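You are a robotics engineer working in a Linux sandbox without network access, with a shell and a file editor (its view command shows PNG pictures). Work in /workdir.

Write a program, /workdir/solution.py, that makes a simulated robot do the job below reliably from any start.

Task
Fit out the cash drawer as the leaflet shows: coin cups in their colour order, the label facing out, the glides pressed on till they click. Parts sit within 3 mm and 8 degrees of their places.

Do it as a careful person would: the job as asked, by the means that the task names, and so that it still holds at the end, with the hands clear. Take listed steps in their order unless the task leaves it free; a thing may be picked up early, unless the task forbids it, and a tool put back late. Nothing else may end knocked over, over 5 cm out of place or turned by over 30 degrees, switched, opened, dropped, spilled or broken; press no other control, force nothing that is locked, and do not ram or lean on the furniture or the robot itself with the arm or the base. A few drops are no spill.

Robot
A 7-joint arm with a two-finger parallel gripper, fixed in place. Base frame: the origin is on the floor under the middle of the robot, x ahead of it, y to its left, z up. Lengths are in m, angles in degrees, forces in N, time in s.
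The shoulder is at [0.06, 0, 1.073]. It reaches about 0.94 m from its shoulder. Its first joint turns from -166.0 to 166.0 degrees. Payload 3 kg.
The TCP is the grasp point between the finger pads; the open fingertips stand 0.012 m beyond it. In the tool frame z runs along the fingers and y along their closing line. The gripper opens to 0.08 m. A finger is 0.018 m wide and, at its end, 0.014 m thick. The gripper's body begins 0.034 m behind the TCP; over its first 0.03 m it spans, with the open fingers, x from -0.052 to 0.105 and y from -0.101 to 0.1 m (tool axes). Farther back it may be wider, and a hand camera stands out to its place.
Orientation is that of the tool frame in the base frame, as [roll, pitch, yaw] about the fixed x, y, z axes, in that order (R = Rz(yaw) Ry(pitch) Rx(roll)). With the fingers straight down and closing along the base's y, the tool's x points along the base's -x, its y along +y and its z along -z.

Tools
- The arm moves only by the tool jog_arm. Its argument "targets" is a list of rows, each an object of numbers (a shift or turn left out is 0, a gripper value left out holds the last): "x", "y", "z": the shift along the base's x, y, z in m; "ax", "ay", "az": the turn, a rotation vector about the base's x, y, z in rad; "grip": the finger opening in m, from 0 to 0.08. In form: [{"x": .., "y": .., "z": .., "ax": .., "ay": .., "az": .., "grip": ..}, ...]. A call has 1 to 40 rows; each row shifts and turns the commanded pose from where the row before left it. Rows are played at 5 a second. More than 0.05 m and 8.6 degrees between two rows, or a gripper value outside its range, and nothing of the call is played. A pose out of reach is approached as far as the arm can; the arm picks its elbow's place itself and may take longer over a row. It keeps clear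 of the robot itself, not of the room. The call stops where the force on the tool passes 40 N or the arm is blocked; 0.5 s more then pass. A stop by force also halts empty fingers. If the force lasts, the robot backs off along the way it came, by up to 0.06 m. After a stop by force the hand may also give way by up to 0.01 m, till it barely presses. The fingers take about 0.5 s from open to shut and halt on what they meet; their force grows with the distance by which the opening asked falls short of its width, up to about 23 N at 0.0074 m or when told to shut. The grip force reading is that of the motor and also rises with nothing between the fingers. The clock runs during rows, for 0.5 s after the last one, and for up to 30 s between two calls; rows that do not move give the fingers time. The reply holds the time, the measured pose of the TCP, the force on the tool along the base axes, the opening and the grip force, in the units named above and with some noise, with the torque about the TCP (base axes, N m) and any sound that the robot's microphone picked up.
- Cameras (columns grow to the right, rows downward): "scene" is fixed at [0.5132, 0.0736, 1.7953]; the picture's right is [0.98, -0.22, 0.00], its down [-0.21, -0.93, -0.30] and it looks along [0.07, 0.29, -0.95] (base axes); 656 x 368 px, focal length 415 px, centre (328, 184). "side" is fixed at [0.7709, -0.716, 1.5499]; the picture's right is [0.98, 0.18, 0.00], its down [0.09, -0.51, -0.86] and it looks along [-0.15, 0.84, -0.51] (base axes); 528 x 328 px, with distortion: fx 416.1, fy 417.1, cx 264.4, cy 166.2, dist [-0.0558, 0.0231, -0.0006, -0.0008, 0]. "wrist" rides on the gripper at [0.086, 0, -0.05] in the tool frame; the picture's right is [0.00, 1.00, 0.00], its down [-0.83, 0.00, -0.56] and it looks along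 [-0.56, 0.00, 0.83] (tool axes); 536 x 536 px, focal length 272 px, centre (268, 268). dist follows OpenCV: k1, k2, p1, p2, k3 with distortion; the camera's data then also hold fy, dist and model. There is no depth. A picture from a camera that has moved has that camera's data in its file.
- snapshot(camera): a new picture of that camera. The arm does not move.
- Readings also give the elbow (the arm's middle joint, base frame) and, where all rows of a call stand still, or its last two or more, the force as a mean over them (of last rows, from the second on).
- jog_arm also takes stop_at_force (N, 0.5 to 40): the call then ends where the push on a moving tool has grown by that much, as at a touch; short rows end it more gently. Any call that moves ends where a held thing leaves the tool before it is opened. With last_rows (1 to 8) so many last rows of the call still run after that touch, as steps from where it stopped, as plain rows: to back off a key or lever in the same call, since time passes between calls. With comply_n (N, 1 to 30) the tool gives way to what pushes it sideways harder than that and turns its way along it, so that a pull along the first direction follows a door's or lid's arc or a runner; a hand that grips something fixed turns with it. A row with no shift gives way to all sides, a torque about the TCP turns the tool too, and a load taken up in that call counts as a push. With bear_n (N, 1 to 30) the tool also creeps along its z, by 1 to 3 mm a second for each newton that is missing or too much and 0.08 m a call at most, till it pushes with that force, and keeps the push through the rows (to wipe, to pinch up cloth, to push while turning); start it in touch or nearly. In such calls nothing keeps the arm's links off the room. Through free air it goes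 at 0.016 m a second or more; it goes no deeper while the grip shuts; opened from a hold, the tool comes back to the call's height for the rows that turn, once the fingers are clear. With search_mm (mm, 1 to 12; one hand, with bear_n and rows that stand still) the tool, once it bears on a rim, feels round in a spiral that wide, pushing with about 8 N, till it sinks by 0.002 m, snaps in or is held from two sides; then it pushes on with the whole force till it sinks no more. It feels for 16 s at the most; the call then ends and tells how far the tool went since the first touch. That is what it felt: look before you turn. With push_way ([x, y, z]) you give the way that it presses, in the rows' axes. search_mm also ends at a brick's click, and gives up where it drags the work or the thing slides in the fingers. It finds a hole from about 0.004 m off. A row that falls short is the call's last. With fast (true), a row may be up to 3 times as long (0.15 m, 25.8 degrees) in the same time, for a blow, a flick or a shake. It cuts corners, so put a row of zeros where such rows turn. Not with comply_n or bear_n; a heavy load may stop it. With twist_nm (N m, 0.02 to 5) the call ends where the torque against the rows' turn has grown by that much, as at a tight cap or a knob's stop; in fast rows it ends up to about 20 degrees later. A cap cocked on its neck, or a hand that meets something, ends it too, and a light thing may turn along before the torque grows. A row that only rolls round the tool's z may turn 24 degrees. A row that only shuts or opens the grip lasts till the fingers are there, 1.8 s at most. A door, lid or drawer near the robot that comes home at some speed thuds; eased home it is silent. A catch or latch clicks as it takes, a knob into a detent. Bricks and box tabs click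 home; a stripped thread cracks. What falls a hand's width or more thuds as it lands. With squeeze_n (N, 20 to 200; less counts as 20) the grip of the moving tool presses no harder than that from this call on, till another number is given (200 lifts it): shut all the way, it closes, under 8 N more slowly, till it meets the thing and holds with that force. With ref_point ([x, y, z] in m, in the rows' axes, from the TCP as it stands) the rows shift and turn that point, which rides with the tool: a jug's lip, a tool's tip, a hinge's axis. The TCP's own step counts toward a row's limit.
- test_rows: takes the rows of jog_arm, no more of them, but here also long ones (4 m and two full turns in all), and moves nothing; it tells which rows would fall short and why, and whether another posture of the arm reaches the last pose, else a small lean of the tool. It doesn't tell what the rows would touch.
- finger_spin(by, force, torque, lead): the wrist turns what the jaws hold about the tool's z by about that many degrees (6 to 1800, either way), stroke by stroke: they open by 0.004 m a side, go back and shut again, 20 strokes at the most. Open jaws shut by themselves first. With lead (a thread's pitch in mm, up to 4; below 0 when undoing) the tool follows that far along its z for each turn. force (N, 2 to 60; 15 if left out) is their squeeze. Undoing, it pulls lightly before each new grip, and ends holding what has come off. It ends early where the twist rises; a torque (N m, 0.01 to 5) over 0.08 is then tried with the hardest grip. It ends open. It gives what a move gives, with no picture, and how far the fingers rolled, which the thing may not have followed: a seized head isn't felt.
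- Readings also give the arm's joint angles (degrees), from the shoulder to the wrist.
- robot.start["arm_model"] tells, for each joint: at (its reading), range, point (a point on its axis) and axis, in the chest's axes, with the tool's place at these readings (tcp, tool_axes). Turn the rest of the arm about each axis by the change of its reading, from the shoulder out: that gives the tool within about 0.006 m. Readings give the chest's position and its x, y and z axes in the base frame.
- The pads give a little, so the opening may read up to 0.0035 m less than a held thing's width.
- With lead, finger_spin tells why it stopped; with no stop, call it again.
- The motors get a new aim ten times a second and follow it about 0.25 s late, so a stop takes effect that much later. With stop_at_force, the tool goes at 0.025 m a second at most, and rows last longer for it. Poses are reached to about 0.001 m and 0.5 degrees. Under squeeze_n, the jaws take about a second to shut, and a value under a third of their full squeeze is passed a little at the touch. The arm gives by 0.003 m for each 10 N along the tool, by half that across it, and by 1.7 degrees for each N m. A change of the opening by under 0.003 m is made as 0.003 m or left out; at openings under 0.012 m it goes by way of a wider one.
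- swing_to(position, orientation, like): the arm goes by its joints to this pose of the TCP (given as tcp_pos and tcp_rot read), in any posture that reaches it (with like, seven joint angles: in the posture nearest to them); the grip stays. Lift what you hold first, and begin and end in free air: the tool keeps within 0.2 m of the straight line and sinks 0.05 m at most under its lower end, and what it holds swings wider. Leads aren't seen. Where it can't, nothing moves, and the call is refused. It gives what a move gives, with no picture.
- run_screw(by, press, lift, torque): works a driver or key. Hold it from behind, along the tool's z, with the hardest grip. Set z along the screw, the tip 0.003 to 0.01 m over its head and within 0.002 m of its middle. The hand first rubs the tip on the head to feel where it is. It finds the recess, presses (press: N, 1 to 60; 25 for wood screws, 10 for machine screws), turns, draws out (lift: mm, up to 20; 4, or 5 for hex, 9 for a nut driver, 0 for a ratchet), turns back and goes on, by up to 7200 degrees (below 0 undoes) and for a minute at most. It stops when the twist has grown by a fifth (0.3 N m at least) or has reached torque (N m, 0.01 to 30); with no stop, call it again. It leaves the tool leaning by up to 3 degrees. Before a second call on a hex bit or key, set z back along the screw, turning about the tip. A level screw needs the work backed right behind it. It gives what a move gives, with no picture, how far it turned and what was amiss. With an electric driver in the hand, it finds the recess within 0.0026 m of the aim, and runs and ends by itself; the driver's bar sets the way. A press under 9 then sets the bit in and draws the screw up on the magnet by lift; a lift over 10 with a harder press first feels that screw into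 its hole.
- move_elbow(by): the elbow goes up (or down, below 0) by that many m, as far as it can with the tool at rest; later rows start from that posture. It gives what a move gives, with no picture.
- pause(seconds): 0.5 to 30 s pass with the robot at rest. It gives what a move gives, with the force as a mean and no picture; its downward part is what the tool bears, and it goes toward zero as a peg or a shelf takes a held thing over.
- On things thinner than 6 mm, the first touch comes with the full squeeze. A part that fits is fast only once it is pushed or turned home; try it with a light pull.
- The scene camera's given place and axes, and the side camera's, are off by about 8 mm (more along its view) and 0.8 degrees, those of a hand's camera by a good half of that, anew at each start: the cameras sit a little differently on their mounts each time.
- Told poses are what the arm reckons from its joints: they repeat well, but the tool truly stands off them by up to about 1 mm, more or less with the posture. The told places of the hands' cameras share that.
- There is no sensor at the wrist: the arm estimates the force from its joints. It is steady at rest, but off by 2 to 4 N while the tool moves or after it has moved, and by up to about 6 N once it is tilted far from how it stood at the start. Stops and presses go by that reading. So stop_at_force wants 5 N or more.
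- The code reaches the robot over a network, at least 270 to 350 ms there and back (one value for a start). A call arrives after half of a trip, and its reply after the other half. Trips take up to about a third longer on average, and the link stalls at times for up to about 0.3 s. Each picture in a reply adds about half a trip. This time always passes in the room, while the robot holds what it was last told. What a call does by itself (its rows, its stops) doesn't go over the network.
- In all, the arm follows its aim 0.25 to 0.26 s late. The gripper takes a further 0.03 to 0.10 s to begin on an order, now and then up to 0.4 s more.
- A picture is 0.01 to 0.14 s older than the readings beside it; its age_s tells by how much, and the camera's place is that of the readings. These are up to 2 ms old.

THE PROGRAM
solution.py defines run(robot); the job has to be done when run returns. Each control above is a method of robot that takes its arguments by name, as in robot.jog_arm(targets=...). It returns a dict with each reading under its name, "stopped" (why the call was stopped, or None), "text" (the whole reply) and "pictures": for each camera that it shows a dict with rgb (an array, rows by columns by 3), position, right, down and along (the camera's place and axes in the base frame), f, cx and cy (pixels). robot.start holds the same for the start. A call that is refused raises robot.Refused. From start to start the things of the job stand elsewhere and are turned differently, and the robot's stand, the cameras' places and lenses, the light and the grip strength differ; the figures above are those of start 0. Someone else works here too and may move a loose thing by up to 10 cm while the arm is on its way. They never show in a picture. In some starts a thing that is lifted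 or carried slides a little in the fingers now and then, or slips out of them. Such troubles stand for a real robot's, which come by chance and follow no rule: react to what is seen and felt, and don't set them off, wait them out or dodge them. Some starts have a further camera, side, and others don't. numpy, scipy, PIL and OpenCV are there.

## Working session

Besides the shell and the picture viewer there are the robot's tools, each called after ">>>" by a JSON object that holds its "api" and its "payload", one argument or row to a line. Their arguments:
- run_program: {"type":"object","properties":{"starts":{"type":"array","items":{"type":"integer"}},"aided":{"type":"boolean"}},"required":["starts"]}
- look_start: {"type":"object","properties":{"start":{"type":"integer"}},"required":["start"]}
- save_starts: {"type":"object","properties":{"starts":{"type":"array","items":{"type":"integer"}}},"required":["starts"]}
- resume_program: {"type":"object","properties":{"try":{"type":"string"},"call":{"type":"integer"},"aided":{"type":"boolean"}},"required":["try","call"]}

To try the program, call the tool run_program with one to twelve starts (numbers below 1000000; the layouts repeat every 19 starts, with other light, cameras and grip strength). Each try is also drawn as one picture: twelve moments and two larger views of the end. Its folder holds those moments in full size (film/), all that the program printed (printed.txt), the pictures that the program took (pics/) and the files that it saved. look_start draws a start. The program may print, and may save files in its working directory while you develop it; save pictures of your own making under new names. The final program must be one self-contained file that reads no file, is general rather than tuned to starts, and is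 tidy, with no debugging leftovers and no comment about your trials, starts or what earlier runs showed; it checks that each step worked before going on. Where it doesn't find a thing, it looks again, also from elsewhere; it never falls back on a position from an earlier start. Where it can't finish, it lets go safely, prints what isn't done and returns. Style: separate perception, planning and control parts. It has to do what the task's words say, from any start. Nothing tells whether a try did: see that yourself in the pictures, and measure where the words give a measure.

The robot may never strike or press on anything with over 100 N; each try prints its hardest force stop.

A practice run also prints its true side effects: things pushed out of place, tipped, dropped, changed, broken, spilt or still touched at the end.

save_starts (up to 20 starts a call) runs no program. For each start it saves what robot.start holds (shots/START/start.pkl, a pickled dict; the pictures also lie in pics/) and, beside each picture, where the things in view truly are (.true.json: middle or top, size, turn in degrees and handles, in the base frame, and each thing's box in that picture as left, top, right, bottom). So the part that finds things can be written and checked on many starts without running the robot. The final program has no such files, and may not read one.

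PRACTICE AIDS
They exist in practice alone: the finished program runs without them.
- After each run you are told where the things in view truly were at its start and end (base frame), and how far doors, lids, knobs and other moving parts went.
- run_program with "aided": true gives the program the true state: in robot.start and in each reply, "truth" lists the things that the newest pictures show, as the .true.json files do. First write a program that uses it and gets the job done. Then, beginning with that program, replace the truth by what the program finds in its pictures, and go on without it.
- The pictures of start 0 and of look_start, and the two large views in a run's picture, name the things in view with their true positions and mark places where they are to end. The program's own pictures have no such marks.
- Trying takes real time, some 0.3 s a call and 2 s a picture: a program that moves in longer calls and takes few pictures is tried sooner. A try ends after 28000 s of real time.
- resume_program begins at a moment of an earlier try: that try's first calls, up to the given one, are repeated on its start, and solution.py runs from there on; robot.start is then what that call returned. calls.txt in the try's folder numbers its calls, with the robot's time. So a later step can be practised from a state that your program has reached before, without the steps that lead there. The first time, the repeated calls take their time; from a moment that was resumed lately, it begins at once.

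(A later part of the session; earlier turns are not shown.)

```bash
cd /workdir && wc -l src/*.py && cat dev/build.sh && cat src/00_head.py src/10_geometry.py src/20_shapes.py src/25_kinds.py
```

```text
   28 src/00_head.py
  233 src/10_geometry.py
  173 src/20_shapes.py
  105 src/25_kinds.py
  186 src/30_pictures.py
   65 src/35_search.py
   53 src/40_drawer.py
   86 src/45_colours.py
   92 src/47_fallen.py
  193 src/50_bench.py
  218 src/60_planning.py
   63 src/70_arm.py
  217 src/75_hand.py
  189 src/80_job.py
 1901 total
#!/bin/bash
# build.sh [final]
cd /workdir
python - "$@" <<'P'
import glob,sys
s='\n\n'.join(open(f).read().rstrip('\n')+'\n' for f in sorted(glob.glob('src/[0-9]*.py')))
if 'final' not in sys.argv:
    import os
    h=open('dev/hooks.py').read()
    s+=h.replace('#MORE',open('dev/more.py').read() if os.path.exists('dev/more.py') else '')
    for f in sys.argv[1:]: s+='\n'+open(f).read()
compile(s,'solution.py','exec'); open('solution.py','w').write(s); print(len(s.split('\n')),'lines')
P
"""Fits out the cash drawer as its leaflet shows.

The program has four parts: the shapes of the things, perception (finding those shapes in
pictures), planning (grasps that the arm can reach and that touch nothing) and control (the arm
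and the steps of the job).
"""

import collections
import contextlib
import dataclasses
import functools
import itertools
import math

import cv2
import numpy as np
from scipy.ndimage import map_coordinates
from scipy.optimize import least_squares
from scipy.spatial import ConvexHull, cKDTree
from scipy.spatial.transform import Rotation


class Setback(Exception):
    """A step did not work."""


class NoRoom(Setback):
    """The hand has no room to grip a part where it is."""
# ----------------------------------------------------------------------------
# Geometry helpers.  Lengths are in mm, angles in degrees, poses are 4x4.
# ----------------------------------------------------------------------------

X, Y, Z = np.eye(3)


def pose(position=(0, 0, 0), turn=(0, 0, 0)):
    """A pose from a position and a rotation vector."""
    T = np.eye(4)
    T[:3, :3] = cv2.Rodrigues(np.radians(np.asarray(turn, float)))[0]
    T[:3, 3] = position
    return T


def upright(x, y, z, yaw=0.0):
    return pose((x, y, z), (0, 0, yaw))


def offset(six):
    return pose(six[:3], six[3:6])


def inverse(T):
    out = np.eye(4)
    out[:3, :3] = T[:3, :3].T
    out[:3, 3] = -T[:3, :3].T @ T[:3, 3]
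    return out


def apply(T, points):
    return np.asarray(points, float) @ T[:3, :3].T + T[:3, 3]


def turn_of(R):
    """The rotation vector of a rotation matrix or pose."""
    return Rotation.from_matrix(R[:3, :3]).as_rotvec(degrees=True)


def yaw_of(T):
    return math.degrees(math.atan2(T[1, 0], T[0, 0]))


def tilt_of(T):
    return math.degrees(math.acos(np.clip(T[2, 2], -1, 1)))


def about(pivot, six):
    """A shift and a turn about the pivot."""
    return pose(pivot) @ offset(six) @ pose(-np.asarray(pivot, float))


def levelled(T, pivot=(0, 0, 0)):
    """The upright pose with the same yaw that has the pivot at the same place."""
    return upright(*apply(T, pivot), yaw_of(T)) @ pose(-np.asarray(pivot, float))


def change(a, b):
    """The shift and the rotation vector that lead from pose a to pose b."""
    return np.r_[b[:3, 3] - a[:3, 3], turn_of(b[:3, :3] @ a[:3, :3].T)]


def steps(a, b, length, angle=7.0):
    """Poses on the straight way from a to b, no more than that length and angle apart."""
    way = change(a, b)
    count = max(1, math.ceil(max(np.linalg.norm(way[:3]) / length, np.linalg.norm(way[3:]) / angle)))
    return [moved(a, way * (i + 1) / count) for i in range(count)]


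def moved(T, six):
    """The pose shifted and turned about its own origin, along the base's axes."""
    out = offset(six) @ T
    out[:3, 3] = T[:3, 3] + six[:3]
    return out


def wrap(angle, period=360.0):
    return (angle + period / 2) % period - period / 2


def unit(v):
    v = np.asarray(v, float)
    return v / np.maximum(np.linalg.norm(v, axis=-1, keepdims=True), 1e-12)


def shifted(T, by):
    out = T.copy()
    out[:3, 3] += by
    return out


def grid(*axes):
    """All combinations of the values on the axes, one a row."""
    return np.stack(np.meshgrid(*axes, indexing="ij"), -1).reshape(-1, len(axes)).astype(float)


def span(half, step):
    n = int(round(half / step))
    return np.arange(-n, n + 1) * step


def circle(radius, z, count=24):
    turn = np.radians(np.arange(count) * 360 / count)
    return np.c_[radius * np.cos(turn), radius * np.sin(turn), np.full(count, z)]


def rounded(half_x, half_y, radius, z):
    """The corners of a level rectangle with round corners, anticlockwise."""
    arcs = apply(upright(0, 0, 0, 11.25), circle(radius / math.cos(math.radians(11.25)), z, 16))
    return arcs + np.sign(arcs) * (half_x - radius, half_y - radius, 0)


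class Shape:
    """A rigid thing as a camera sees it: edges, round flanks, and solids that hide them.

    An edge's light is 1 where its left side is the brighter one, -1 where its right side is,
    and 0 where either may be.
    """

    def __init__(self, spacing=2.0):
        self.spacing = spacing
        self.points = np.zeros((0, 3))
        self.tangents = np.zeros((0, 3))
        self.lights = np.zeros(0)
        self.flanks = []
        self.bodies = []
        self.solids = []
        self.corners = []
        self.margin = 0.7

    def _add(self, points, tangents, light):
        self.lights = np.r_[self.lights, np.full(len(points), light)]
        self.points = np.vstack([self.points, points])
        self.tangents = np.vstack([self.tangents, unit(tangents)])
        return self

    def _stations(self, length):
        n = max(2, int(length / self.spacing))
        return (np.arange(n)[:, None] + 0.5) / n

    def line(self, a, b, light=0):
        a, b = np.array(a, float), np.array(b, float)
        s = self._stations(np.linalg.norm(b - a))
        return self._add(a + s * (b - a), np.tile(b - a, (len(s), 1)), light)

    def path(self, corners, light=0, closed=False):
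        for a, b in zip(corners, list(corners[1:]) + ([corners[0]] if closed else [])):
            self.line(a, b, light)
        return self

    def ring(self, centre, radius, light=0, axes=(X, Y), arc=(0, 360)):
        n = max(int(abs(arc[1] - arc[0]) / 24), int(np.radians(abs(arc[1] - arc[0])) * radius / self.spacing))
        a = np.radians(arc[0] + (arc[1] - arc[0]) * (np.arange(n)[:, None] + 0.5) / n)
        return self._add(centre + radius * (np.cos(a) * axes[0] + np.sin(a) * axes[1]),
                         np.cos(a) * axes[1] - np.sin(a) * axes[0], light)

    def flank(self, a, b, radius, light=0, radius_b=None):
        """The two outlines of a cylinder or cone from a to b; light is 1 if it is brighter than the ground."""
        self.flanks.append((np.array(a, float), np.array(b, float), radius, radius_b or radius, light))
        return self

    def hull(self, corners):
        self.solids.append(np.unique(ConvexHull(corners).equations.round(6), axis=0))
        self.corners.append(np.asarray(corners, float))
        return self

    def body(self, corners, light=0):
        """A convex solid that shows by its silhouette; light is 1 if it is brighter than the ground."""
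        self.bodies.append((np.asarray(corners, float), light))
        return self.hull(corners)

    def block(self, low, high):
        return self.hull(grid(*zip(low, high)))

    def rod(self, a, b, radius):
        a, b = np.array(a, float), np.array(b, float)
        side = np.linalg.svd((b - a)[None])[2][1:]
        rim = circle(radius, 0, 12)[:, :2] @ side
        return self.hull(np.vstack([a + rim, b + rim]))

    def box(self, low, high):
        """A solid block with all its edges."""
        corners = grid(*zip(low, high))
        for i, j in itertools.combinations(range(8), 2):
            if np.count_nonzero(corners[i] != corners[j]) == 1:
                self.line(corners[i], corners[j])
        return self.block(low, high)

    def hides(self, points, eye, margin=-0.3):
        """Which points have one of the solids, grown by margin, between them and the eye."""
        hidden = np.zeros(len(points), bool)
        for planes in self.solids:
            at_point = points @ planes[:, :3].T + planes[:, 3] - margin
            at_eye = planes[:, :3] @ eye + planes[:, 3] - margin
            cross = at_point / np.where(at_point == at_eye, 1e-9, at_point - at_eye)
            enter = np.where(at_point > 0, np.where(at_eye > 0, 2, cross), 0).max(1)
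            leave = np.where((at_point <= 0) & (at_eye > 0), cross, 1).min(1)
            hidden |= enter < leave
        return hidden

    def distance(self, points):
        """About how far the nearest of the points is from the solids; below zero inside them."""
        return min((points @ planes[:, :3].T + planes[:, 3]).max(1).min() for planes in self.solids)

    def outline(self, eye):
        """Points, tangents and lights of all that shows from the eye."""
        points, tangents, lights = [self.points], [self.tangents], [self.lights]
        for a, b, ra, rb, light in self.flanks:
            axis = unit(b - a)
            across = (eye - a) - axis * ((eye - a) @ axis)
            cos = max(ra, rb) / max(np.linalg.norm(across), 1e-6)
            s = self._stations(np.linalg.norm(b - a))
            for side in (-1, 1) if cos < 0.8 else ():
                out = cos * unit(across) + side * math.sqrt(1 - cos ** 2) * np.cross(axis, unit(across))
                start, run = a + ra * out, b - a + (rb - ra) * out
                points.append(start + s * run)
                tangents.append(np.tile(unit(run), (len(s), 1)))
                lights.append(np.full(len(s), side * light))
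        for corners, light in self.bodies:
            ahead = unit(corners.mean(0) - eye)
            right = np.linalg.svd(ahead[None])[2][1]
            local = (corners - eye) @ np.c_[right, np.cross(right, ahead), ahead]
            rim = corners[cv2.convexHull((local[:, :2] / local[:, 2:]).astype(np.float32), returnPoints=False)[:, 0]]
            runs = np.roll(rim, -1, 0) - rim
            ends = np.cumsum(np.linalg.norm(runs, axis=1))
            s = self._stations(ends[-1])[:, 0] * ends[-1]
            side = np.searchsorted(ends, s)
            points.append(rim[side] + runs[side] - (ends[side] - s)[:, None] * unit(runs[side]))
            tangents.append(unit(runs[side]))
            lights.append(np.full(len(s), light))
        points, tangents, lights = np.vstack(points), np.vstack(tangents), np.concatenate(lights)
        shown = ~self.hides(points, eye)
        return points[shown], tangents[shown], lights[shown]
# ----------------------------------------------------------------------------
# The shapes of the things
#
# The drawer's frame lies on the table under the middle of its tray: x to the right, y to the
# rear.  A part's frame lies at the middle of its foot and has the drawer's axes once it is fitted.
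# ----------------------------------------------------------------------------

RIM, FLOOR, FRONT = 53.0, 6.0, -121.85
CELLS = (-108.0, -36.0, 36.0, 108.0)
CROSS_GUIDES, LONG_GUIDE, PIN_ROW = (-72.0, 0.0, 72.0), -46.75, 84.0
POCKET, HOLDER, SOCKETS = (89.95, -110.8), (-91.9, -123.6), (0.0, -128.2)
STUDS = [(x, y) for y in (80.1, -76.8) for x in (-155.1, 155.1)]
BOARDS = [((-395, -210, 0), (-195, 105, 18)), ((195, -205, 0), (400, 90, 12))]


def drawer_shape():
    shape = Shape(2.5)
    x, y, (px, py), hx = 143.35, 99.77, POCKET, HOLDER[0]
    shape.line((-148, FRONT, RIM), (px - 9, FRONT, RIM), 1).line((px + 9, FRONT, RIM), (148, FRONT, RIM), 1)
    shape.line((-140, -y, RIM), (140, -y, RIM), -1).line((-140, y, RIM), (140, y, RIM), 1)
    shape.line((-140, 102.95, RIM), (140, 102.95, RIM), -1).line((-140, FRONT, 3.3), (140, FRONT, 3.3), 1)
    shape.path([(px + a, py + b, RIM) for a, b in
                ((-6.6, -7.4), (-15.4, -7.4), (-15.4, 7.4), (15.4, 7.4), (15.4, -7.4), (6.6, -7.4))], 1)
    shape.block((-152, FRONT, 0), (152, -y, RIM)).block((-146, y, 0), (146, 103, RIM))
    for side in (-1, 1):
        shape.line((side * 164, -97, 52.85), (side * 164, 98, 52.85), side)
        shape.line((side * x, -97, RIM), (side * x, 97, RIM), -side)
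        shape.line((side * 152.1, -120, RIM), (side * 152.1, -102, RIM), side)
        shape.line((px + side * 6.6, FRONT, 37), (px + side * 6.6, FRONT, 52))
        shape.block((side * x, -y, 0), (side * 164, 103, 52.85))
        socket = np.array([side * 32, SOCKETS[1], 0])
        shape.ring(socket + 37.15 * Z, 3.2, -1).flank(socket + 16 * Z, socket + 33 * Z, 6.7)
        shape.rod(socket + 14 * Z, socket + 36.5 * Z, 6.6)
        shape.line((hx + side * 28.2, -128.4, 17), (hx + side * 28.2, -128.4, 42))
        shape.line((hx + side * 22.75, -128.4, 20), (hx + side * 22.75, -128.4, 40))
        shape.block((hx + side * 22.75, -128.4, 15.4), (hx + side * 28.2, FRONT, 41))
        for wall in (-1, 1):
            shape.line((side * 138, LONG_GUIDE + wall * 1.3, 10), (side * 138, LONG_GUIDE + wall * 1.3, 42), wall * side)
            for guide in CROSS_GUIDES:
                shape.line((guide + wall * 1.3, side * 95, 10), (guide + wall * 1.3, side * 95, 42), -wall * side)
    for cell in CELLS:
        shape.flank((cell, PIN_ROW, 14), (cell, PIN_ROW, 40), 2.95)
    for stud in STUDS:
        shape.flank((*stud, 54), (*stud, 59), 2.4).rod((*stud, RIM), (*stud, 61), 2.3)
    return shape


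def leaflet_shape():
    """The room that the leaflet and its stand take up behind the drawer."""
    return Shape().hull([(x, y, z) for x in (-225, 225) for y, z in ((128, 0), (132, 40), (277, 322), (330, 0))])


def ground_shape():
    """What a fallen part may lie on or against: the boards and the rack round the drawer, its floor and its pins."""
    shape = Shape().block(*BOARDS[0]).block(*BOARDS[1]).block((-149, -213, 0), (149, -177, 18))
    for cell in CELLS:
        shape.rod((cell, PIN_ROW, 0), (cell, PIN_ROW, 45), 3)
    return shape.block((-146, -100, 0), (146, 100, FLOOR))


def divider_shape(half, slots=()):
    shape = Shape(2.0)
    cuts = [-half] + [slot + side * 3.8 for slot in slots for side in (-1, 1)] + [half]
    for a, b in zip(cuts[::2], cuts[1::2]):
        shape.line((a + 1, -1, 44), (b - 1, -1, 44), 1).line((a + 1, 1, 44), (b - 1, 1, 44), -1)
    for x, y in grid((-half, half), (-1, 1)):
        shape.line((x, y, 20), (x, y, 43))
    return shape.block((-half, -1, 0), (half, 1, 44))


def plate_ends(length, height):
    """The two ends of a plate's bright top edge."""
    shape = Shape(0.25)
    for side in (-1, 1):
        shape.line((side * length / 2, -0.6, height), (side * length / 2, 0.6, height), side)
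    return shape


def plate_corners(length, height):
    """The four corners of a plate that is seen edge-on."""
    shape = Shape(0.25)
    for x, z in grid((-length / 2, length / 2), (0, height)):
        shape.line((x, -0.6, z), (x, 0.6, z))
    return shape.block((-length / 2, -1, 0), (length / 2, 1, height))


def weight_shape():
    shape = Shape(2.0)
    shape.ring(36.8 * Z, 3.25, -1).body(np.vstack([circle(7, 2), circle(7, 36.1), circle(6.2, 36.9)]))
    shape.ring(2 * Z, 11.1, -1, arc=(0, 180)).line((-8, -76.1, 2), (8, -76.1, 2), -1)
    shape.line((14.5, -64, 2), (11.1, 0, 2), -1).line((-11.1, 0, 2), (-14.5, -64, 2), -1)
    tongue = np.vstack([circle(11.1, 0), [(-14.5, -68, 0), (-9, -76.1, 0), (9, -76.1, 0), (14.5, -68, 0)]])
    return shape.hull(np.vstack([tongue, tongue + 2 * Z]))


def cup_shape():
    shape = Shape(2.5)
    shape.body(np.vstack([rounded(28.3, 20.3, 5.3, 0.2), rounded(30, 22, 7, 2.8), rounded(30, 22, 7, 33.4)]))
    shape.path(rounded(28.27, 20.23, 5.5, 33.65), -1, closed=True)
    return shape.body(grid((-1.4, 1.4), (-19, 19), (33, 45.7)))


def barrel_shape():
    """The lock's barrel, with the lock's body as a bare solid."""
    barrel = np.vstack([circle(5.9, 0), circle(5.9, 4.6), circle(5, 5.5)])
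    return Shape(1.5).block((-15, -7, 0), (15, 7, 30)).body(apply(pose((0, -7, 18.45), (90, 0, 0)), barrel))


def lock_shape():
    shape = barrel_shape().path([(-15, -7, 30), (15, -7, 30), (15, 7, 30), (-15, 7, 30)], closed=True)
    for x, y in grid((-15, 15), (-7, 7)):
        shape.line((x, y, 12), (x, y, 29))
    return shape.box((-7.8, -1.8, 30), (7.8, 1.8, 44))


def label_shape():
    shape = Shape(1.5)
    shape.line((-24, -1, 38), (24, -1, 38), 1).line((-24, 1, 38), (24, 1, 38), -1)
    for x, y in grid((-25, 25), (-1, 1)):
        shape.line((x, y, 12), (x, y, 37))
    return shape.block((-25, -1, 0), (25, 1, 38))


def pull_shape():
    """The pull's frame lies midway between the tips of its pins."""
    shape = Shape(1.5)
    for x in (-32, 32):
        shape.ring((x, 0, 29.25), 3.95).flank((x, 0, 21), (x, 0, 27.5), 5.4).rod((x, 0, 20), (x, 0, 28.5), 5.3)
        shape.flank((x, 0, 12), (x, 0, 19), 2.95).rod((x, 0, 0), (x, 0, 20), 2.9)
        shape.flank((x, -7, 24.25), (x, -19, 24.25), 3.9).rod((x, 0, 24.25), (x, -24, 24.25), 3.8)
    return shape.flank((-24, -26.1, 24.25), (24, -26.1, 24.25), 3.9).rod((-30, -26.1, 24.25), (30, -26.1, 24.25), 3.8)


def glide_shape():
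    return Shape(1.5).ring(12 * Z, 6.85).body(np.vstack([circle(8, 0), circle(8, 10.7), circle(6.85, 12)]))


FINGERTIP = 12.0


def finger_shape(opening):
    """The two fingers, in the tool frame."""
    shape, gap = Shape(), opening / 2
    shape.margin = 0.0
    for side in (-1, 1):
        shape.block((-10, side * (gap - 0.3), -10), (10, side * (gap + 14.5), 12))
        shape.hull(np.vstack([grid((-10.5, 10.5), side * (gap + np.array([5, 15.5])), [-6]),
                              grid((-12, 12), side * (gap + np.array([13, 27])), [-24]),
                              grid((-12, 12), side * (gap + np.array([13, 29])), [-40])]))
    return shape


def opening_for(width):
    return min(80.0, max(width + 10, 15))


@functools.cache
def hand_points(opening):
    """Points on the hand wherever it could come to touch something, in the tool frame."""
    def skin(low, high, step=6.0):
        points = grid(*(np.linspace(a, b, max(2, math.ceil(abs(b - a) / step) + 1)) for a, b in zip(low, high)))
        return points[((points == low) | (points == high)).any(1)]

    gap = opening / 2
    fingers = np.vstack([skin((-9, gap, -6), (9, gap + 14, 12), 3)]
                        + [skin((-11, gap + out - 8, z), (11, gap + out, z - 0.1))
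                           for out, z in ((17, -11), (20.5, -16), (24, -21), (27, -26))])
    return np.vstack([fingers, fingers * (1, -1, 1), skin((-23, -101, -40), (23, 101, -34)),
                      skin((68, -17, -85), (105, 17, -44)), skin((-52, -60, -85), (-30, 60, -42), 8),
                      skin((-45, -104, -150), (35, 104, -60), 25), skin((-55, -55, -300), (55, 55, -150), 40)])


DRAWER, LEAFLET, GROUND = drawer_shape(), leaflet_shape(), ground_shape()
@dataclasses.dataclass(eq=False)
class Kind:
    """A kind of part: how it looks, where the kit keeps it, how it is held and how it is fitted."""

    name: str
    shape: Shape
    store: tuple         # the side of the drawer on which its board lies: x0, x1, y0, y1
    levels: tuple        # the heights at which its foot may stand
    period: float        # the turn after which it is the same again; 0 if it is round
    places: list         # its places in the drawer
    grip: tuple          # the point by which it is held
    headings: tuple      # the ways that the hand may face there
    width: float         # its width between the fingers
    tips: float          # the fingertips stay above this height on it
    sway: tuple          # how far it may be turned in the hand, about the tool's axes
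    mouth: float         # the height of its foot at which it enters its place
    play: float          # how well it has to be lined up there
    entered: float       # the height of its foot below which it may be let go
    push: float = 0.0    # the force with which it is pressed home; 0 if it just stands there
    crown: tuple = ()    # the point at which it is pressed
    paints: tuple = ()   # the colours that its main body may have
    sag: float = 0.0     # how far it leans about its x on its board
    leeway: float = 0.0  # how much higher it may be gripped where there is little room
    lowest: float = 0.0  # the height of its foot at which the fingers come down on the drawer
    lead: tuple = ()     # a way in, corner first and along the walls: x, y, height of its foot, turn about y
    pinches: tuple = ()  # how it can be gripped after a fall: point, closing directions, width

    @property
    def corners(self):
        return np.vstack(self.shape.corners)

    def samples(self):
        """Its corners, and points between them."""
        return np.vstack([np.linspace(a, a[np.linalg.norm(a[:, None] - a, axis=2).argmax(1)], 8).reshape(-1, 3)
                          for a in self.shape.corners])

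    @property
    def size(self):
        return np.ptp(self.corners, axis=0)

    @property
    def middle(self):
        """The middle of its main body."""
        return (self.shape.corners[0].min(0) + self.shape.corners[0].max(0)) / 2

    @property
    def is_plate(self):
        return self.size[1] < 3

    @property
    def is_long(self):
        return self.size[0] > 150

    @property
    def is_loose(self):
        return len(self.levels) > 1


LEFT, RIGHT, AHEAD = (-480, -170, -270, 170), (175, 440, -270, 150), (-170, 170, -250, -145)
IN_SLOT, LOOSE, ALL_ROUND = (5,), (0, 6, 12, 18), tuple(range(0, 360, 10))
SLOT_DEPTH = 13.0
ACROSS = circle(1, 0)[:12]

LONG_DIVIDER = Kind(
    "long divider", divider_shape(142, CROSS_GUIDES), LEFT, IN_SLOT, 180, [upright(0, LONG_GUIDE, FLOOR)],
    grip=(0, 0, 28), headings=(0, 180), width=2, tips=16, sway=(0.15, 0.3, 0.1),
    mouth=RIM, play=0.5, entered=17, push=10, crown=(36, 0, 44), leeway=12)
CROSS_DIVIDER = Kind(
    "cross divider", divider_shape(99), LEFT, IN_SLOT, 360, [upright(x, 0, FLOOR, 90) for x in CROSS_GUIDES],
    grip=(-20, 0, 28), headings=(0,), width=2, tips=16, sway=(0.15, 0.3, 0.1),
    mouth=RIM, play=0.5, entered=17, push=10, crown=(0, 0, 44), leeway=12)
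WEIGHT = Kind(
    "note weight", weight_shape(), RIGHT, LOOSE, 360, [upright(x, PIN_ROW, FLOOR) for x in CELLS],
    grip=(0, 0, 31), headings=ALL_ROUND, width=14, tips=5, sway=(0.3, 1.2, 3),
    mouth=45, play=0.5, entered=28, paints=("brass",), leeway=4,
    pinches=(*(((0, 0, z), ACROSS, 14) for z in (16, 26, 33)), *(((0, y, 1), [Z], 2) for y in (-25, -45, -65)),
             ((0, -20, 1), [X], 24.5), ((0, -45, 1), [X], 27)))
CUP = Kind(
    "coin cup", cup_shape(), RIGHT, LOOSE, 180, [upright(x, -73.75, FLOOR) for x in CELLS],
    grip=(0, 0, 34), headings=(90, 270), width=3, tips=15, sway=(0.3, 0.7, 0.3),
    mouth=RIM, play=0.6, entered=26, paints=("red", "yellow", "green", "blue"), leeway=6,
    pinches=(*(((x, 0, 20), [Y], 44) for x in (-18, 0, 18)), *(((0, y, 20), [X], 60) for y in (-10, 10)),
             *(((x, y, 17), [Z], 33.4) for x, y in grid((-20, 20), (-12, 12))), *(((0, y, 45), [X], 3) for y in (-10, 10))))
LOCK = Kind(
    "lock", lock_shape(), AHEAD, (0, *IN_SLOT, 12, 18), 360, [upright(*POCKET, 23)],
    grip=(0, 0, 42), headings=(0, 180), width=3.6, tips=32.5, sway=(0.2, 0.7, 0.2),
    mouth=RIM, play=0.3, entered=40, push=20, crown=(0, 0, 44), paints=("brass",),
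    pinches=(((0, 0, 10), [X], 30), ((0, 0, 22), [X], 30), ((0, -2.75, 20), [Y], 19.5), ((0, 0, 41), [Y], 3.6)))
LABEL = Kind(
    "label", label_shape(), AHEAD, IN_SLOT, 360, [upright(*HOLDER, 18.6)],
    grip=(0, 0, 35), headings=(0, 180), width=2, tips=20, sway=(0.2, 0.5, 0.2),
    mouth=RIM + 2.5, play=0.45, entered=35.5, push=15, crown=(0, 0, 38), lowest=RIM + 13.5 - 35,
    lead=((1.5, -0.9, 49.5, -5), (1.5, 0.5, 46.5, -5), (1.5, 0.5, 43.3, -5), (-0.8, 0.5, 43.3, -5),
          (-0.7, 0.5, 39.5, -4), (0, 0, 36, 0)))
PULL = Kind(
    "pull", pull_shape(), AHEAD, IN_SLOT, 360, [upright(*SOCKETS, 17.15)],
    grip=(0, -16.5, 25), headings=(90,), width=71.8, tips=14.5, sway=(1, 2, 0.5),
    mouth=37.2, play=0.4, entered=28, push=20, crown=(0, -6, 29.25), sag=3)
GLIDE = Kind(
    "glide", glide_shape(), LEFT, LOOSE, 0, [upright(*stud, RIM) for stud in STUDS],
    grip=(0, 0, 12), headings=ALL_ROUND, width=16, tips=1.3, sway=(0.3, 1.5, 0.01),
    mouth=61, play=0.45, entered=57.5, push=20, crown=(0, 0, 12), paints=("white",), leeway=3,
    pinches=(((0, 0, 6), ACROSS, 16), ((0, 0, 6), [Z], 12)))
KINDS = (LONG_DIVIDER, CROSS_DIVIDER, WEIGHT, CUP, LOCK, LABEL, PULL, GLIDE)
```

```bash
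cd /workdir && cat src/30_pictures.py src/35_search.py src/40_drawer.py src/45_colours.py
```

```text
# ----------------------------------------------------------------------------
# Perception: pictures, and fitting shapes to their edges
# ----------------------------------------------------------------------------

GAMMA = 2.2


class Picture:
    """A camera picture with its pose and, for the hand camera, the hand that shows in it."""

    def __init__(self, data, tool=None, opening=None):
        self.rgb = np.asarray(data["rgb"])
        self.size = np.array(self.rgb.shape[1::-1])
        u, _, vt = np.linalg.svd(np.c_[data["right"], data["down"], data["along"]])
        self.told = np.eye(4)
        self.told[:3, :3] = u @ vt
        self.told[:3, 3] = 1000 * np.asarray(data["position"])
        self.camera = self.told
        self.focal = np.array([data["f"], data.get("fy", data["f"])])
        self.centre = np.array([data["cx"], data["cy"]]) - 0.5
        self.distortion = data.get("dist")
        self.tool, self.opening = tool, opening
        self.blockers = [] if tool is None else [(finger_shape(opening), tool)]
        self.tone = np.sqrt(self.rgb.astype(np.float32) + 8) * 16
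        self.linear = (self.rgb.astype(np.float32) + 8) ** GAMMA
        self._gradients = {}

    def mounted(self, correction):
        """Applies the correction of the camera's mount."""
        self.camera = self.told @ correction
        return self

    @property
    def eye(self):
        return self.camera[:3, 3]

    def pixels(self, local):
        """Pixels of points given in the camera's frame."""
        n = local[..., :2] / np.maximum(local[..., 2:], 1e-3)
        if self.distortion is not None:
            r2 = np.minimum((n ** 2).sum(-1, keepdims=True), 1.5)
            n = n * (1 + self.distortion[0] * r2 + self.distortion[1] * r2 ** 2)
        return n * self.focal + self.centre

    def project(self, points):
        return self.pixels(apply(inverse(self.camera), points))

    def rays(self, pixels):
        n = (np.asarray(pixels, float) - self.centre) / self.focal
        return np.concatenate([n, np.ones_like(n[..., :1])], -1) @ self.camera[:3, :3].T

    def on_level(self, pixels, z):
        """Where the rays through the pixels meet the level z."""
        rays = self.rays(pixels)
        return self.eye + rays * (z - self.eye[2]) / np.minimum(rays[..., 2:], -1e-6)

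    def inside(self, pixels, border=5):
        return ((pixels > border) & (pixels < self.size - 1 - border)).all(-1)

    def shows(self, points, others=()):
        """Which points lie in the picture with neither the hand nor the other things before them."""
        shown = self.inside(self.project(points))
        for shape, T in itertools.chain(self.blockers, others):
            back = inverse(T)
            shown[shown] = ~shape.hides(apply(back, points[shown]), apply(back, self.eye), shape.margin)
        return shown

    def colours(self, points):
        """The colours at points of the base frame."""
        px = self.project(points).astype(np.float32).reshape(-1, points.shape[-2], 2)
        return cv2.remap(self.rgb, px, None, cv2.INTER_LINEAR).reshape(points.shape).astype(np.float32)

    def gradients(self, blur):
        """Products of the colour gradients (xx, xy, yy), and the gradient of brightness."""
        if blur not in self._gradients:
            smooth = cv2.GaussianBlur(self.tone, (0, 0), blur)
            gx, gy = (cv2.Sobel(smooth, cv2.CV_32F, *d) / 8 for d in ((1, 0), (0, 1)))
            self._gradients[blur] = (np.dstack([(a * b).mean(2) for a, b in ((gx, gx), (gx, gy), (gy, gy))]),
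                                     np.dstack([gx.mean(2), gy.mean(2)]))
        return self._gradients[blur]

    def contrast(self, pixels, normals, lights, blur):
        """From 0 to 1: how clearly an edge with these normals and lights passes through the pixels."""
        px = pixels.astype(np.float32).reshape(-1, pixels.shape[-2], 2)
        g, slope = (cv2.remap(m, px, None, cv2.INTER_LINEAR).reshape(pixels.shape[:-1] + (-1,))
                    for m in self.gradients(blur))
        nx, ny = normals[..., 0], normals[..., 1]
        across = g[..., 0] * nx * nx + 2 * g[..., 1] * nx * ny + g[..., 2] * ny * ny
        clear = np.sqrt(np.maximum(across - 2 * (g[..., 0] + g[..., 2] - across), 0))
        clear = np.where(lights * (slope[..., 0] * nx + slope[..., 1] * ny) < 0, 0.1 * clear, clear)
        return clear / (clear + 6.0 / (0.8 + blur))

    def edges_near(self, pixels, normals, lights, reach):
        """For each pixel, the distance along its normal to the edge that stands out, and its strength."""
        taps = span(reach + 1.5, 0.5)
        along = normals[:, ::-1] * (1, -1)
        px = (pixels[:, None, None] + taps[:, None, None] * normals[:, None, None]
              + span(2, 1)[:, None] * along[:, None, None])
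        samples = cv2.remap(self.linear, px.astype(np.float32).reshape(len(px), -1, 2), None,
                            cv2.INTER_CUBIC, borderMode=cv2.BORDER_REPLICATE)
        profile = samples.reshape(len(px), len(taps), -1, 3).mean(2)
        rise = (profile[:, 4:] - profile[:, :-4] + profile[:, 3:-1] - profile[:, 1:-3]) / 3
        slope, taps = np.sqrt((rise ** 2).mean(2)), taps[3:-3]
        left, mid, right = slope[:, :-2], slope[:, 1:-1], slope[:, 2:]
        level = np.maximum(profile[:, 3:-3].mean(2), 1.0)
        merit = np.where((mid >= left) & (mid > right), mid, 0) * 8 / GAMMA * level ** (0.5 / GAMMA - 1)
        merit[lights[:, None] * rise[:, 1:-1].sum(2) < 0] = 0
        best = (np.sqrt(merit) * np.exp(-0.5 * (taps / (0.8 * reach)) ** 2)).argmax(1)
        left, mid, right, merit = (a[np.arange(len(px)), best] for a in (left, mid, right, merit))
        fine = 0.25 * (left - right) / np.minimum(left - 2 * mid + right, -1e-6)
        return taps[best] + np.clip(fine, -0.25, 0.25), merit


class Sighting:
    """The part of a shape's outline that shows in a picture when the shape stands at a pose."""

    def __init__(self, picture, shape, T, others=()):
        self.picture = picture
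        points, tangents, lights = shape.outline(apply(inverse(T), picture.eye))
        self.total = len(points)
        shown = picture.shows(apply(T, points), others)
        self.points, self.tangents, self.lights = points[shown], tangents[shown], lights[shown]

    def image(self, T):
        """Pixels and their normals for a pose, or for a stack of poses, in the base frame."""
        local = inverse(self.picture.camera) @ T
        R, t = np.swapaxes(local[..., :3, :3], -1, -2), local[..., None, :3, 3]
        pixels = self.picture.pixels(self.points @ R + t)
        run = self.picture.pixels((self.points + 0.1 * self.tangents) @ R + t) - pixels
        return pixels, unit(run[..., ::-1] * (1, -1))

    def scores(self, poses, blur):
        """Mean edge contrast along the outline for each pose."""
        if len(self.points) == 0:
            return np.zeros(len(poses))
        chunks = np.array_split(poses, 1 + len(poses) * len(self.points) // 200000)
        return np.concatenate([self.picture.contrast(*self.image(c), self.lights, blur).mean(1) for c in chunks])

    def match(self, T, reach):
        """Pairs the outline with the nearest edges of the picture."""
        self.pixels, self.normals = self.image(T)
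        self.distance, self.strength = np.zeros(0), np.zeros(0)
        if len(self.points):
            self.distance, self.strength = self.picture.edges_near(self.pixels, self.normals, self.lights, reach)
        self.weight = np.clip((self.strength - 1.0) / 4.0, 0, 1)
        return self

    def misfit(self, T):
        pixels = self.picture.pixels(apply(inverse(self.picture.camera) @ T, self.points))
        return ((pixels - self.pixels) * self.normals).sum(1) - self.distance


class Fit:
    """What a fit found: its parameters, their covariance, and how much of the outline lay on edges."""

    def __init__(self, x, covariance, good):
        self.x, self.covariance = x, covariance
        self.count, self.support = int(good.sum()), good.sum() / max(len(good), 1)
        self.merit = self.support ** 2 * self.count


def fit_edges(views, placement, prior, start=None, reaches=(4, 2.5, 2)):
    """Finds the parameters that lay shapes on the pictures' edges.

    views are (picture, shape, hiding things); placement(x) gives one pose for each of them;
    prior is the spread that each parameter is expected to have about zero.
    """
    prior = np.asarray(prior, float)
    x = np.zeros(len(prior)) if start is None else np.array(start, float)
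    for reach in reaches:
        seen = [Sighting(p, shape, T, others).match(T, reach)
                for (p, shape, others), T in zip(views, placement(x))]

        def misfit(at):
            return np.concatenate([s.misfit(T) for s, T in zip(seen, placement(at))])

        trust = np.concatenate([s.weight for s in seen])
        error = misfit(x)
        J = np.stack([(misfit(x + 0.01 * e) - error) / 0.01 for e in np.eye(len(x))], 1)
        step = np.zeros(len(x))
        for scale in np.geomspace(reach / 2, reach / 4, 8):
            w = 2.0 * trust / (1 + ((error + J @ step) / scale) ** 2) ** 2
            H = J.T @ (J * w[:, None]) + np.diag(prior ** -2)
            step = -np.linalg.solve(H, J.T @ (w * error) + x / prior ** 2)
        x, error = x + step, error + J @ step
    return Fit(x, np.linalg.inv(H), (abs(error) < 1.0) & (trust > 0.2))
def sweep(pictures, shape, frame, region, levels, yaws, cell, blur, count=6, others=(), apart=(12, 12)):
    """The likeliest upright poses of a shape in a region (x0, x1, y0, y1) of a frame, by its edges.

    Gives (evidence, pose) pairs, the best first, that lie this far apart along the shape's x or y.
    """
    pad = int(np.linalg.norm(np.vstack(shape.corners)[:, :2], axis=1).max() / cell) + 3
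    xs, ys = (low + cell * np.arange(-pad, int((high - low) / cell) + 1 + pad) for low, high in (region[:2], region[2:]))
    nx, ny, ground = len(xs) - 2 * pad, len(ys) - 2 * pad, grid(xs, ys, [0]).reshape(len(xs), len(ys), 3)
    storey = max(cell, 3.0)

    @functools.cache
    def layer(picture, height):
        points = apply(frame, ground + height * storey * Z)
        shown = picture.shows(points[::2, ::2].reshape(-1, 3), others).reshape(points[::2, ::2].shape[:2])
        pixels = picture.project(points)
        runs = [(picture.project(points + 0.1 * axis) - pixels).astype(np.float32) for axis in frame[:3, :3].T]
        return pixels, runs, shown.repeat(2, 0).repeat(2, 1)[:len(xs), :len(ys)]

    @functools.cache
    def response(picture, height, heading, light):
        pixels, runs, shown = layer(picture, height)
        run = runs[2] if heading is None else math.cos(heading) * runs[0] + math.sin(heading) * runs[1]
        return np.where(shown, picture.contrast(pixels, unit(run[..., ::-1] * (1, -1)), light, blur) - 0.25, 0).astype(np.float32)

    best, choice = np.full((nx, ny), -np.inf), np.zeros((nx, ny, 2))
    for yaw in yaws:
        turn = upright(0, 0, 0, yaw)
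        middle = frame @ upright(np.mean(region[:2]), np.mean(region[2:]), np.mean(levels), yaw)
        marks = []
        for picture in pictures:
            points, tangents, lights = shape.outline(apply(inverse(middle), picture.eye))
            pick = np.unique(np.linspace(0, len(points) - 1, 90).astype(int))
            for point, tangent, light in zip(apply(turn, points[pick]), apply(turn, tangents[pick]), lights[pick]):
                half, step = divmod(round(math.atan2(tangent[1], tangent[0]) * 8 / math.pi), 8)
                heading, sense = (None, np.sign(tangent[2])) if abs(tangent[2]) > 0.7 else (step * math.pi / 8, (-1) ** half)
                marks.append((picture, point[2], heading, light * sense, *(pad + np.round(point[:2] / cell).astype(int))))
        for level in levels:
            total = np.zeros((nx, ny), np.float32)
            for picture, z, heading, light, i, j in marks:
                total += response(picture, round((level + z) / storey), heading, light)[i:i + nx, j:j + ny]
            total *= len(pictures) / len(marks)
            choice[total > best] = level, yaw
            best = np.maximum(best, total)
    found, places = [], ground[pad:pad + nx, pad:pad + ny]
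    while len(found) < count and best.max() > 0:
        i, j = np.unravel_index(best.argmax(), best.shape)
        T = upright(*places[i, j, :2], *choice[i, j])
        found.append((best[i, j], frame @ T))
        best[(abs(apply(inverse(T), places)[..., :2]) < apart).all(-1)] = 0
    return found


def settle(pictures, shape, T, prior, others=(), reaches=(4, 2.5, 2), pivot=(0, 0, 0)):
    """Refines a shape's pose; prior is its spread along and about the shape's own axes. Gives the pose and the fit."""
    def placement(x):
        return [T @ about(pivot, x)] * len(pictures)

    fit = fit_edges([(picture, shape, others) for picture in pictures], placement, np.maximum(prior, 1e-3), reaches=reaches)
    return placement(fit.x)[0], fit


def faintest(pictures, shape, T, others):
    """The least contrast that a shape's outline has in those of the pictures that should show most of it."""
    sightings = [Sighting(picture, shape, T, others) for picture in pictures]
    return min((s.scores(T[None], 0.8)[0] for s in sightings if len(s.points) >= 24), default=0.25)
# ----------------------------------------------------------------------------
# Perception: the drawer, and the true seat of the hand camera
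# ----------------------------------------------------------------------------

POSTURE_ERROR = np.repeat([0.4, 0.05], 3)


def spot_drawer(pictures, shoulder):
    """Rough poses of whatever looks like the drawer within the arm's reach, the likeliest first."""
    region = (shoulder[0] - 850, shoulder[0] + 850, shoulder[1] - 850, shoulder[1] + 850)
    found = []
    for picture in pictures:
        levels = shoulder[2] - np.arange(250, 450, 40)
        for _, T in sweep([picture], DRAWER, np.eye(4), region, levels, np.arange(0, 360, 3), 7, 1.4, count=4, apart=(15, 15)):
            T, fit = settle([picture], DRAWER, T, (10, 10, 30, 0, 0, 3), reaches=(4, 3, 2, 2))
            if fit.support > 0.7 and fit.count > 300:
                found.append((fit.support, T))
    return [T for _, T in sorted(found, key=lambda item: -item[0])]


def sight_drawer(picture, drawer, prior, others=(), reaches=(4, 2.5, 2)):
    """Where the drawer seems to be in one picture; the fit's parameters are the camera's displacement."""
    seen = inverse(picture.camera) @ drawer

    def placement(x):
        return [picture.camera @ inverse(offset(x)) @ seen]

    fit = fit_edges([(picture, DRAWER, others)], placement, prior, reaches=reaches)
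    return placement(fit.x)[0], fit


def catch_drawer(picture, guess, room):
    """Like sight_drawer, from a guess that may be off by room."""
    tries = sweep([picture], DRAWER, guess, (-room, room, -room, room), span(room, 6), span(room / 10, 1), 3, 2.0, count=3)
    sights = [sight_drawer(picture, T, np.repeat([10, 1.0], 3), reaches=(6, 4, 2.5, 2)) for _, T in tries]
    sights = [sight for sight in sights if sight[1].support > 0.55 and sight[1].count > 80]
    return max(sights, key=lambda sight: sight[1].support, default=None)


def calibrate(sights, guess):
    """The camera mount's correction and the drawer's pose that explain (picture, seen pose, fit) best."""
    scales = [np.linalg.cholesky(np.linalg.inv(3 * fit.covariance + np.diag(POSTURE_ERROR ** 2))).T for *_, fit in sights]

    def misfit(x):
        rows = [x[:6] / (6, 6, 12, 0.6, 0.6, 0.6)]
        for (picture, seen, _), scale in zip(sights, scales):
            camera = guess @ upright(*x[6:]) @ inverse(seen) @ picture.camera
            error = inverse(camera) @ picture.told @ offset(x[:6])
            rows.append(scale @ np.r_[error[:3, 3], turn_of(error)])
        return np.concatenate(rows)

    x = least_squares(misfit, least_squares(misfit, np.zeros(10)).x, loss="soft_l1", f_scale=2.0).x
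    return offset(x[:6]), guess @ upright(*x[6:])
# ----------------------------------------------------------------------------
# Perception: colours, and the leaflet
# ----------------------------------------------------------------------------

# For each colour: its ranges of hue, saturation and brightness.
PAINTS = {"red": (335, 378, 0.35, 1, 0.03, 2), "yellow": (38, 70, 0.38, 1, 0.03, 2), "green": (80, 170, 0.22, 1, 0.03, 2),
          "blue": (195, 255, 0.28, 1, 0.03, 2), "brass": (33, 52, 0.48, 1, 0.1, 2), "white": (0, 361, 0, 0.22, 0.35, 2),
          "black": (0, 361, 0, 0.3, 0, 0.25)}


def painted(rgb, name, strictness=1.0):
    """Which of the white-balanced pixels have a colour."""
    hsv = cv2.cvtColor((rgb / 255).astype(np.float32).reshape(-1, 1, 3), cv2.COLOR_RGB2HSV).reshape(rgb.shape)
    low, high = np.reshape(PAINTS[name], (3, 2)).T
    hsv[..., 0] = low[0] + (hsv[..., 0] - low[0]) % 360
    return ((hsv >= low * (1, strictness, 1)) & (hsv <= high)).all(-1)


def surface_colours(pictures, T, points, others=()):
    """The colours at those of a thing's points that show in the pictures."""
    points = apply(T, points)
    return np.vstack([p.colours(points)[p.shows(points, others)] for p in pictures])


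def paint_of(pictures, kind, T, others, white):
    """Which of its kind's colours a part's main body shows at this pose, or None."""
    core = kind.middle + grid(*[span(0.3, 0.15)] * 3) * np.ptp(kind.shape.corners[0], axis=0)
    colours = surface_colours(pictures, T, core, others) / white
    share, name = max((painted(colours, name).mean(), name) for name in kind.paints) if len(colours) else (0, None)
    return name if share > 0.3 else None


def outshines_ground(picture, middle):
    """Whether what the picture shows at a glide's middle is whiter than all round it."""
    across = np.linalg.svd((middle - picture.eye)[None])[2][1:]
    inner, outer = (picture.colours(middle + circle(radius, 0)[:, :2] @ across).min(1) for radius in (4.5, 13))
    return np.percentile(inner, 75) > 1.12 * np.percentile(outer, 65)


def bore_is_on_top(pictures, T, others):
    """Whether the pictures show a glide's dark bore at the end that this pose takes for its top."""
    votes = 0.0
    for picture in pictures:
        facing = unit(apply(inverse(T), picture.eye))[2]
        middle, rim = (surface_colours([picture], T, circle(radius, 12 * (facing > 0), 8), others) for radius in (1, 5))
        if abs(facing) > 0.25 and len(middle) and len(rim):
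            votes += facing * (0.75 - np.median(middle) / max(np.median(rim), 1))
    return votes > 0


def leaflet_patches(picture, drawer, mask):
    """The largest patches of a mask that lie on the leaflet, as (how far right, centre, area)."""
    mask = cv2.morphologyEx(mask.astype(np.uint8), cv2.MORPH_CLOSE, np.ones((3, 3)))
    _, _, stats, centres = cv2.connectedComponentsWithStats(mask)
    eye, rays, areas = apply(inverse(drawer), picture.eye), picture.rays(centres) @ drawer[:3, :3], stats[:, 4]
    keep = np.flatnonzero(LEAFLET.hides(eye + 1000 * rays, eye) & (areas > 20) & (areas < 3000))
    return [(rays[i, 0] / rays[i, 1], centres[i], areas[i]) for i in keep[np.argsort(-areas[keep])][:7]]


def read_cup_order(picture, drawer, white):
    """The cups' colours from left to right in the leaflet's drawings of the drawer, or None."""
    smooth = cv2.GaussianBlur(picture.rgb.astype(np.float32), (0, 0), 1.0) / white
    votes = collections.Counter()
    for strictness in (0.7, 1.0, 1.3):
        masks = {name: painted(smooth, name, strictness) & (smooth.max(2) > 20) for name in CUP.paints}
        patches = [[(*patch, name) for patch in leaflet_patches(picture, drawer, mask)] for name, mask in masks.items()]
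        for row in itertools.product(*patches):
            _, centres, areas, names = zip(*sorted(row, key=lambda patch: patch[0]))
            gaps = np.diff(centres, axis=0)
            pitch = np.linalg.norm(gaps.mean(0))
            even = np.linalg.norm(gaps - gaps.mean(0), axis=1).max() < 0.25 * pitch
            if even and max(areas) < 2.2 * min(areas) and pitch < 1.9 * math.sqrt(np.mean(areas)):
                votes[names] += sum(areas)
    order, weight = (votes.most_common(1) or [(None, 0)])[0]
    return order if weight > 0.75 * sum(votes.values()) else None


def print_on(pictures, T):
    """How strongly print shows on the front of a label at this pose."""
    points = apply(T, grid(span(17, 0.7), [-1], np.arange(17, 24)))
    marks = [0.0]
    for picture in pictures:
        if unit(apply(inverse(T), picture.eye))[1] < -0.2 and picture.shows(points).all():
            tone = np.log(picture.colours(points)[:, 1] + 8).reshape(-1, 7)
            marks.append(abs(tone[4:] - tone[:-4]).mean())
    return max(marks)
```

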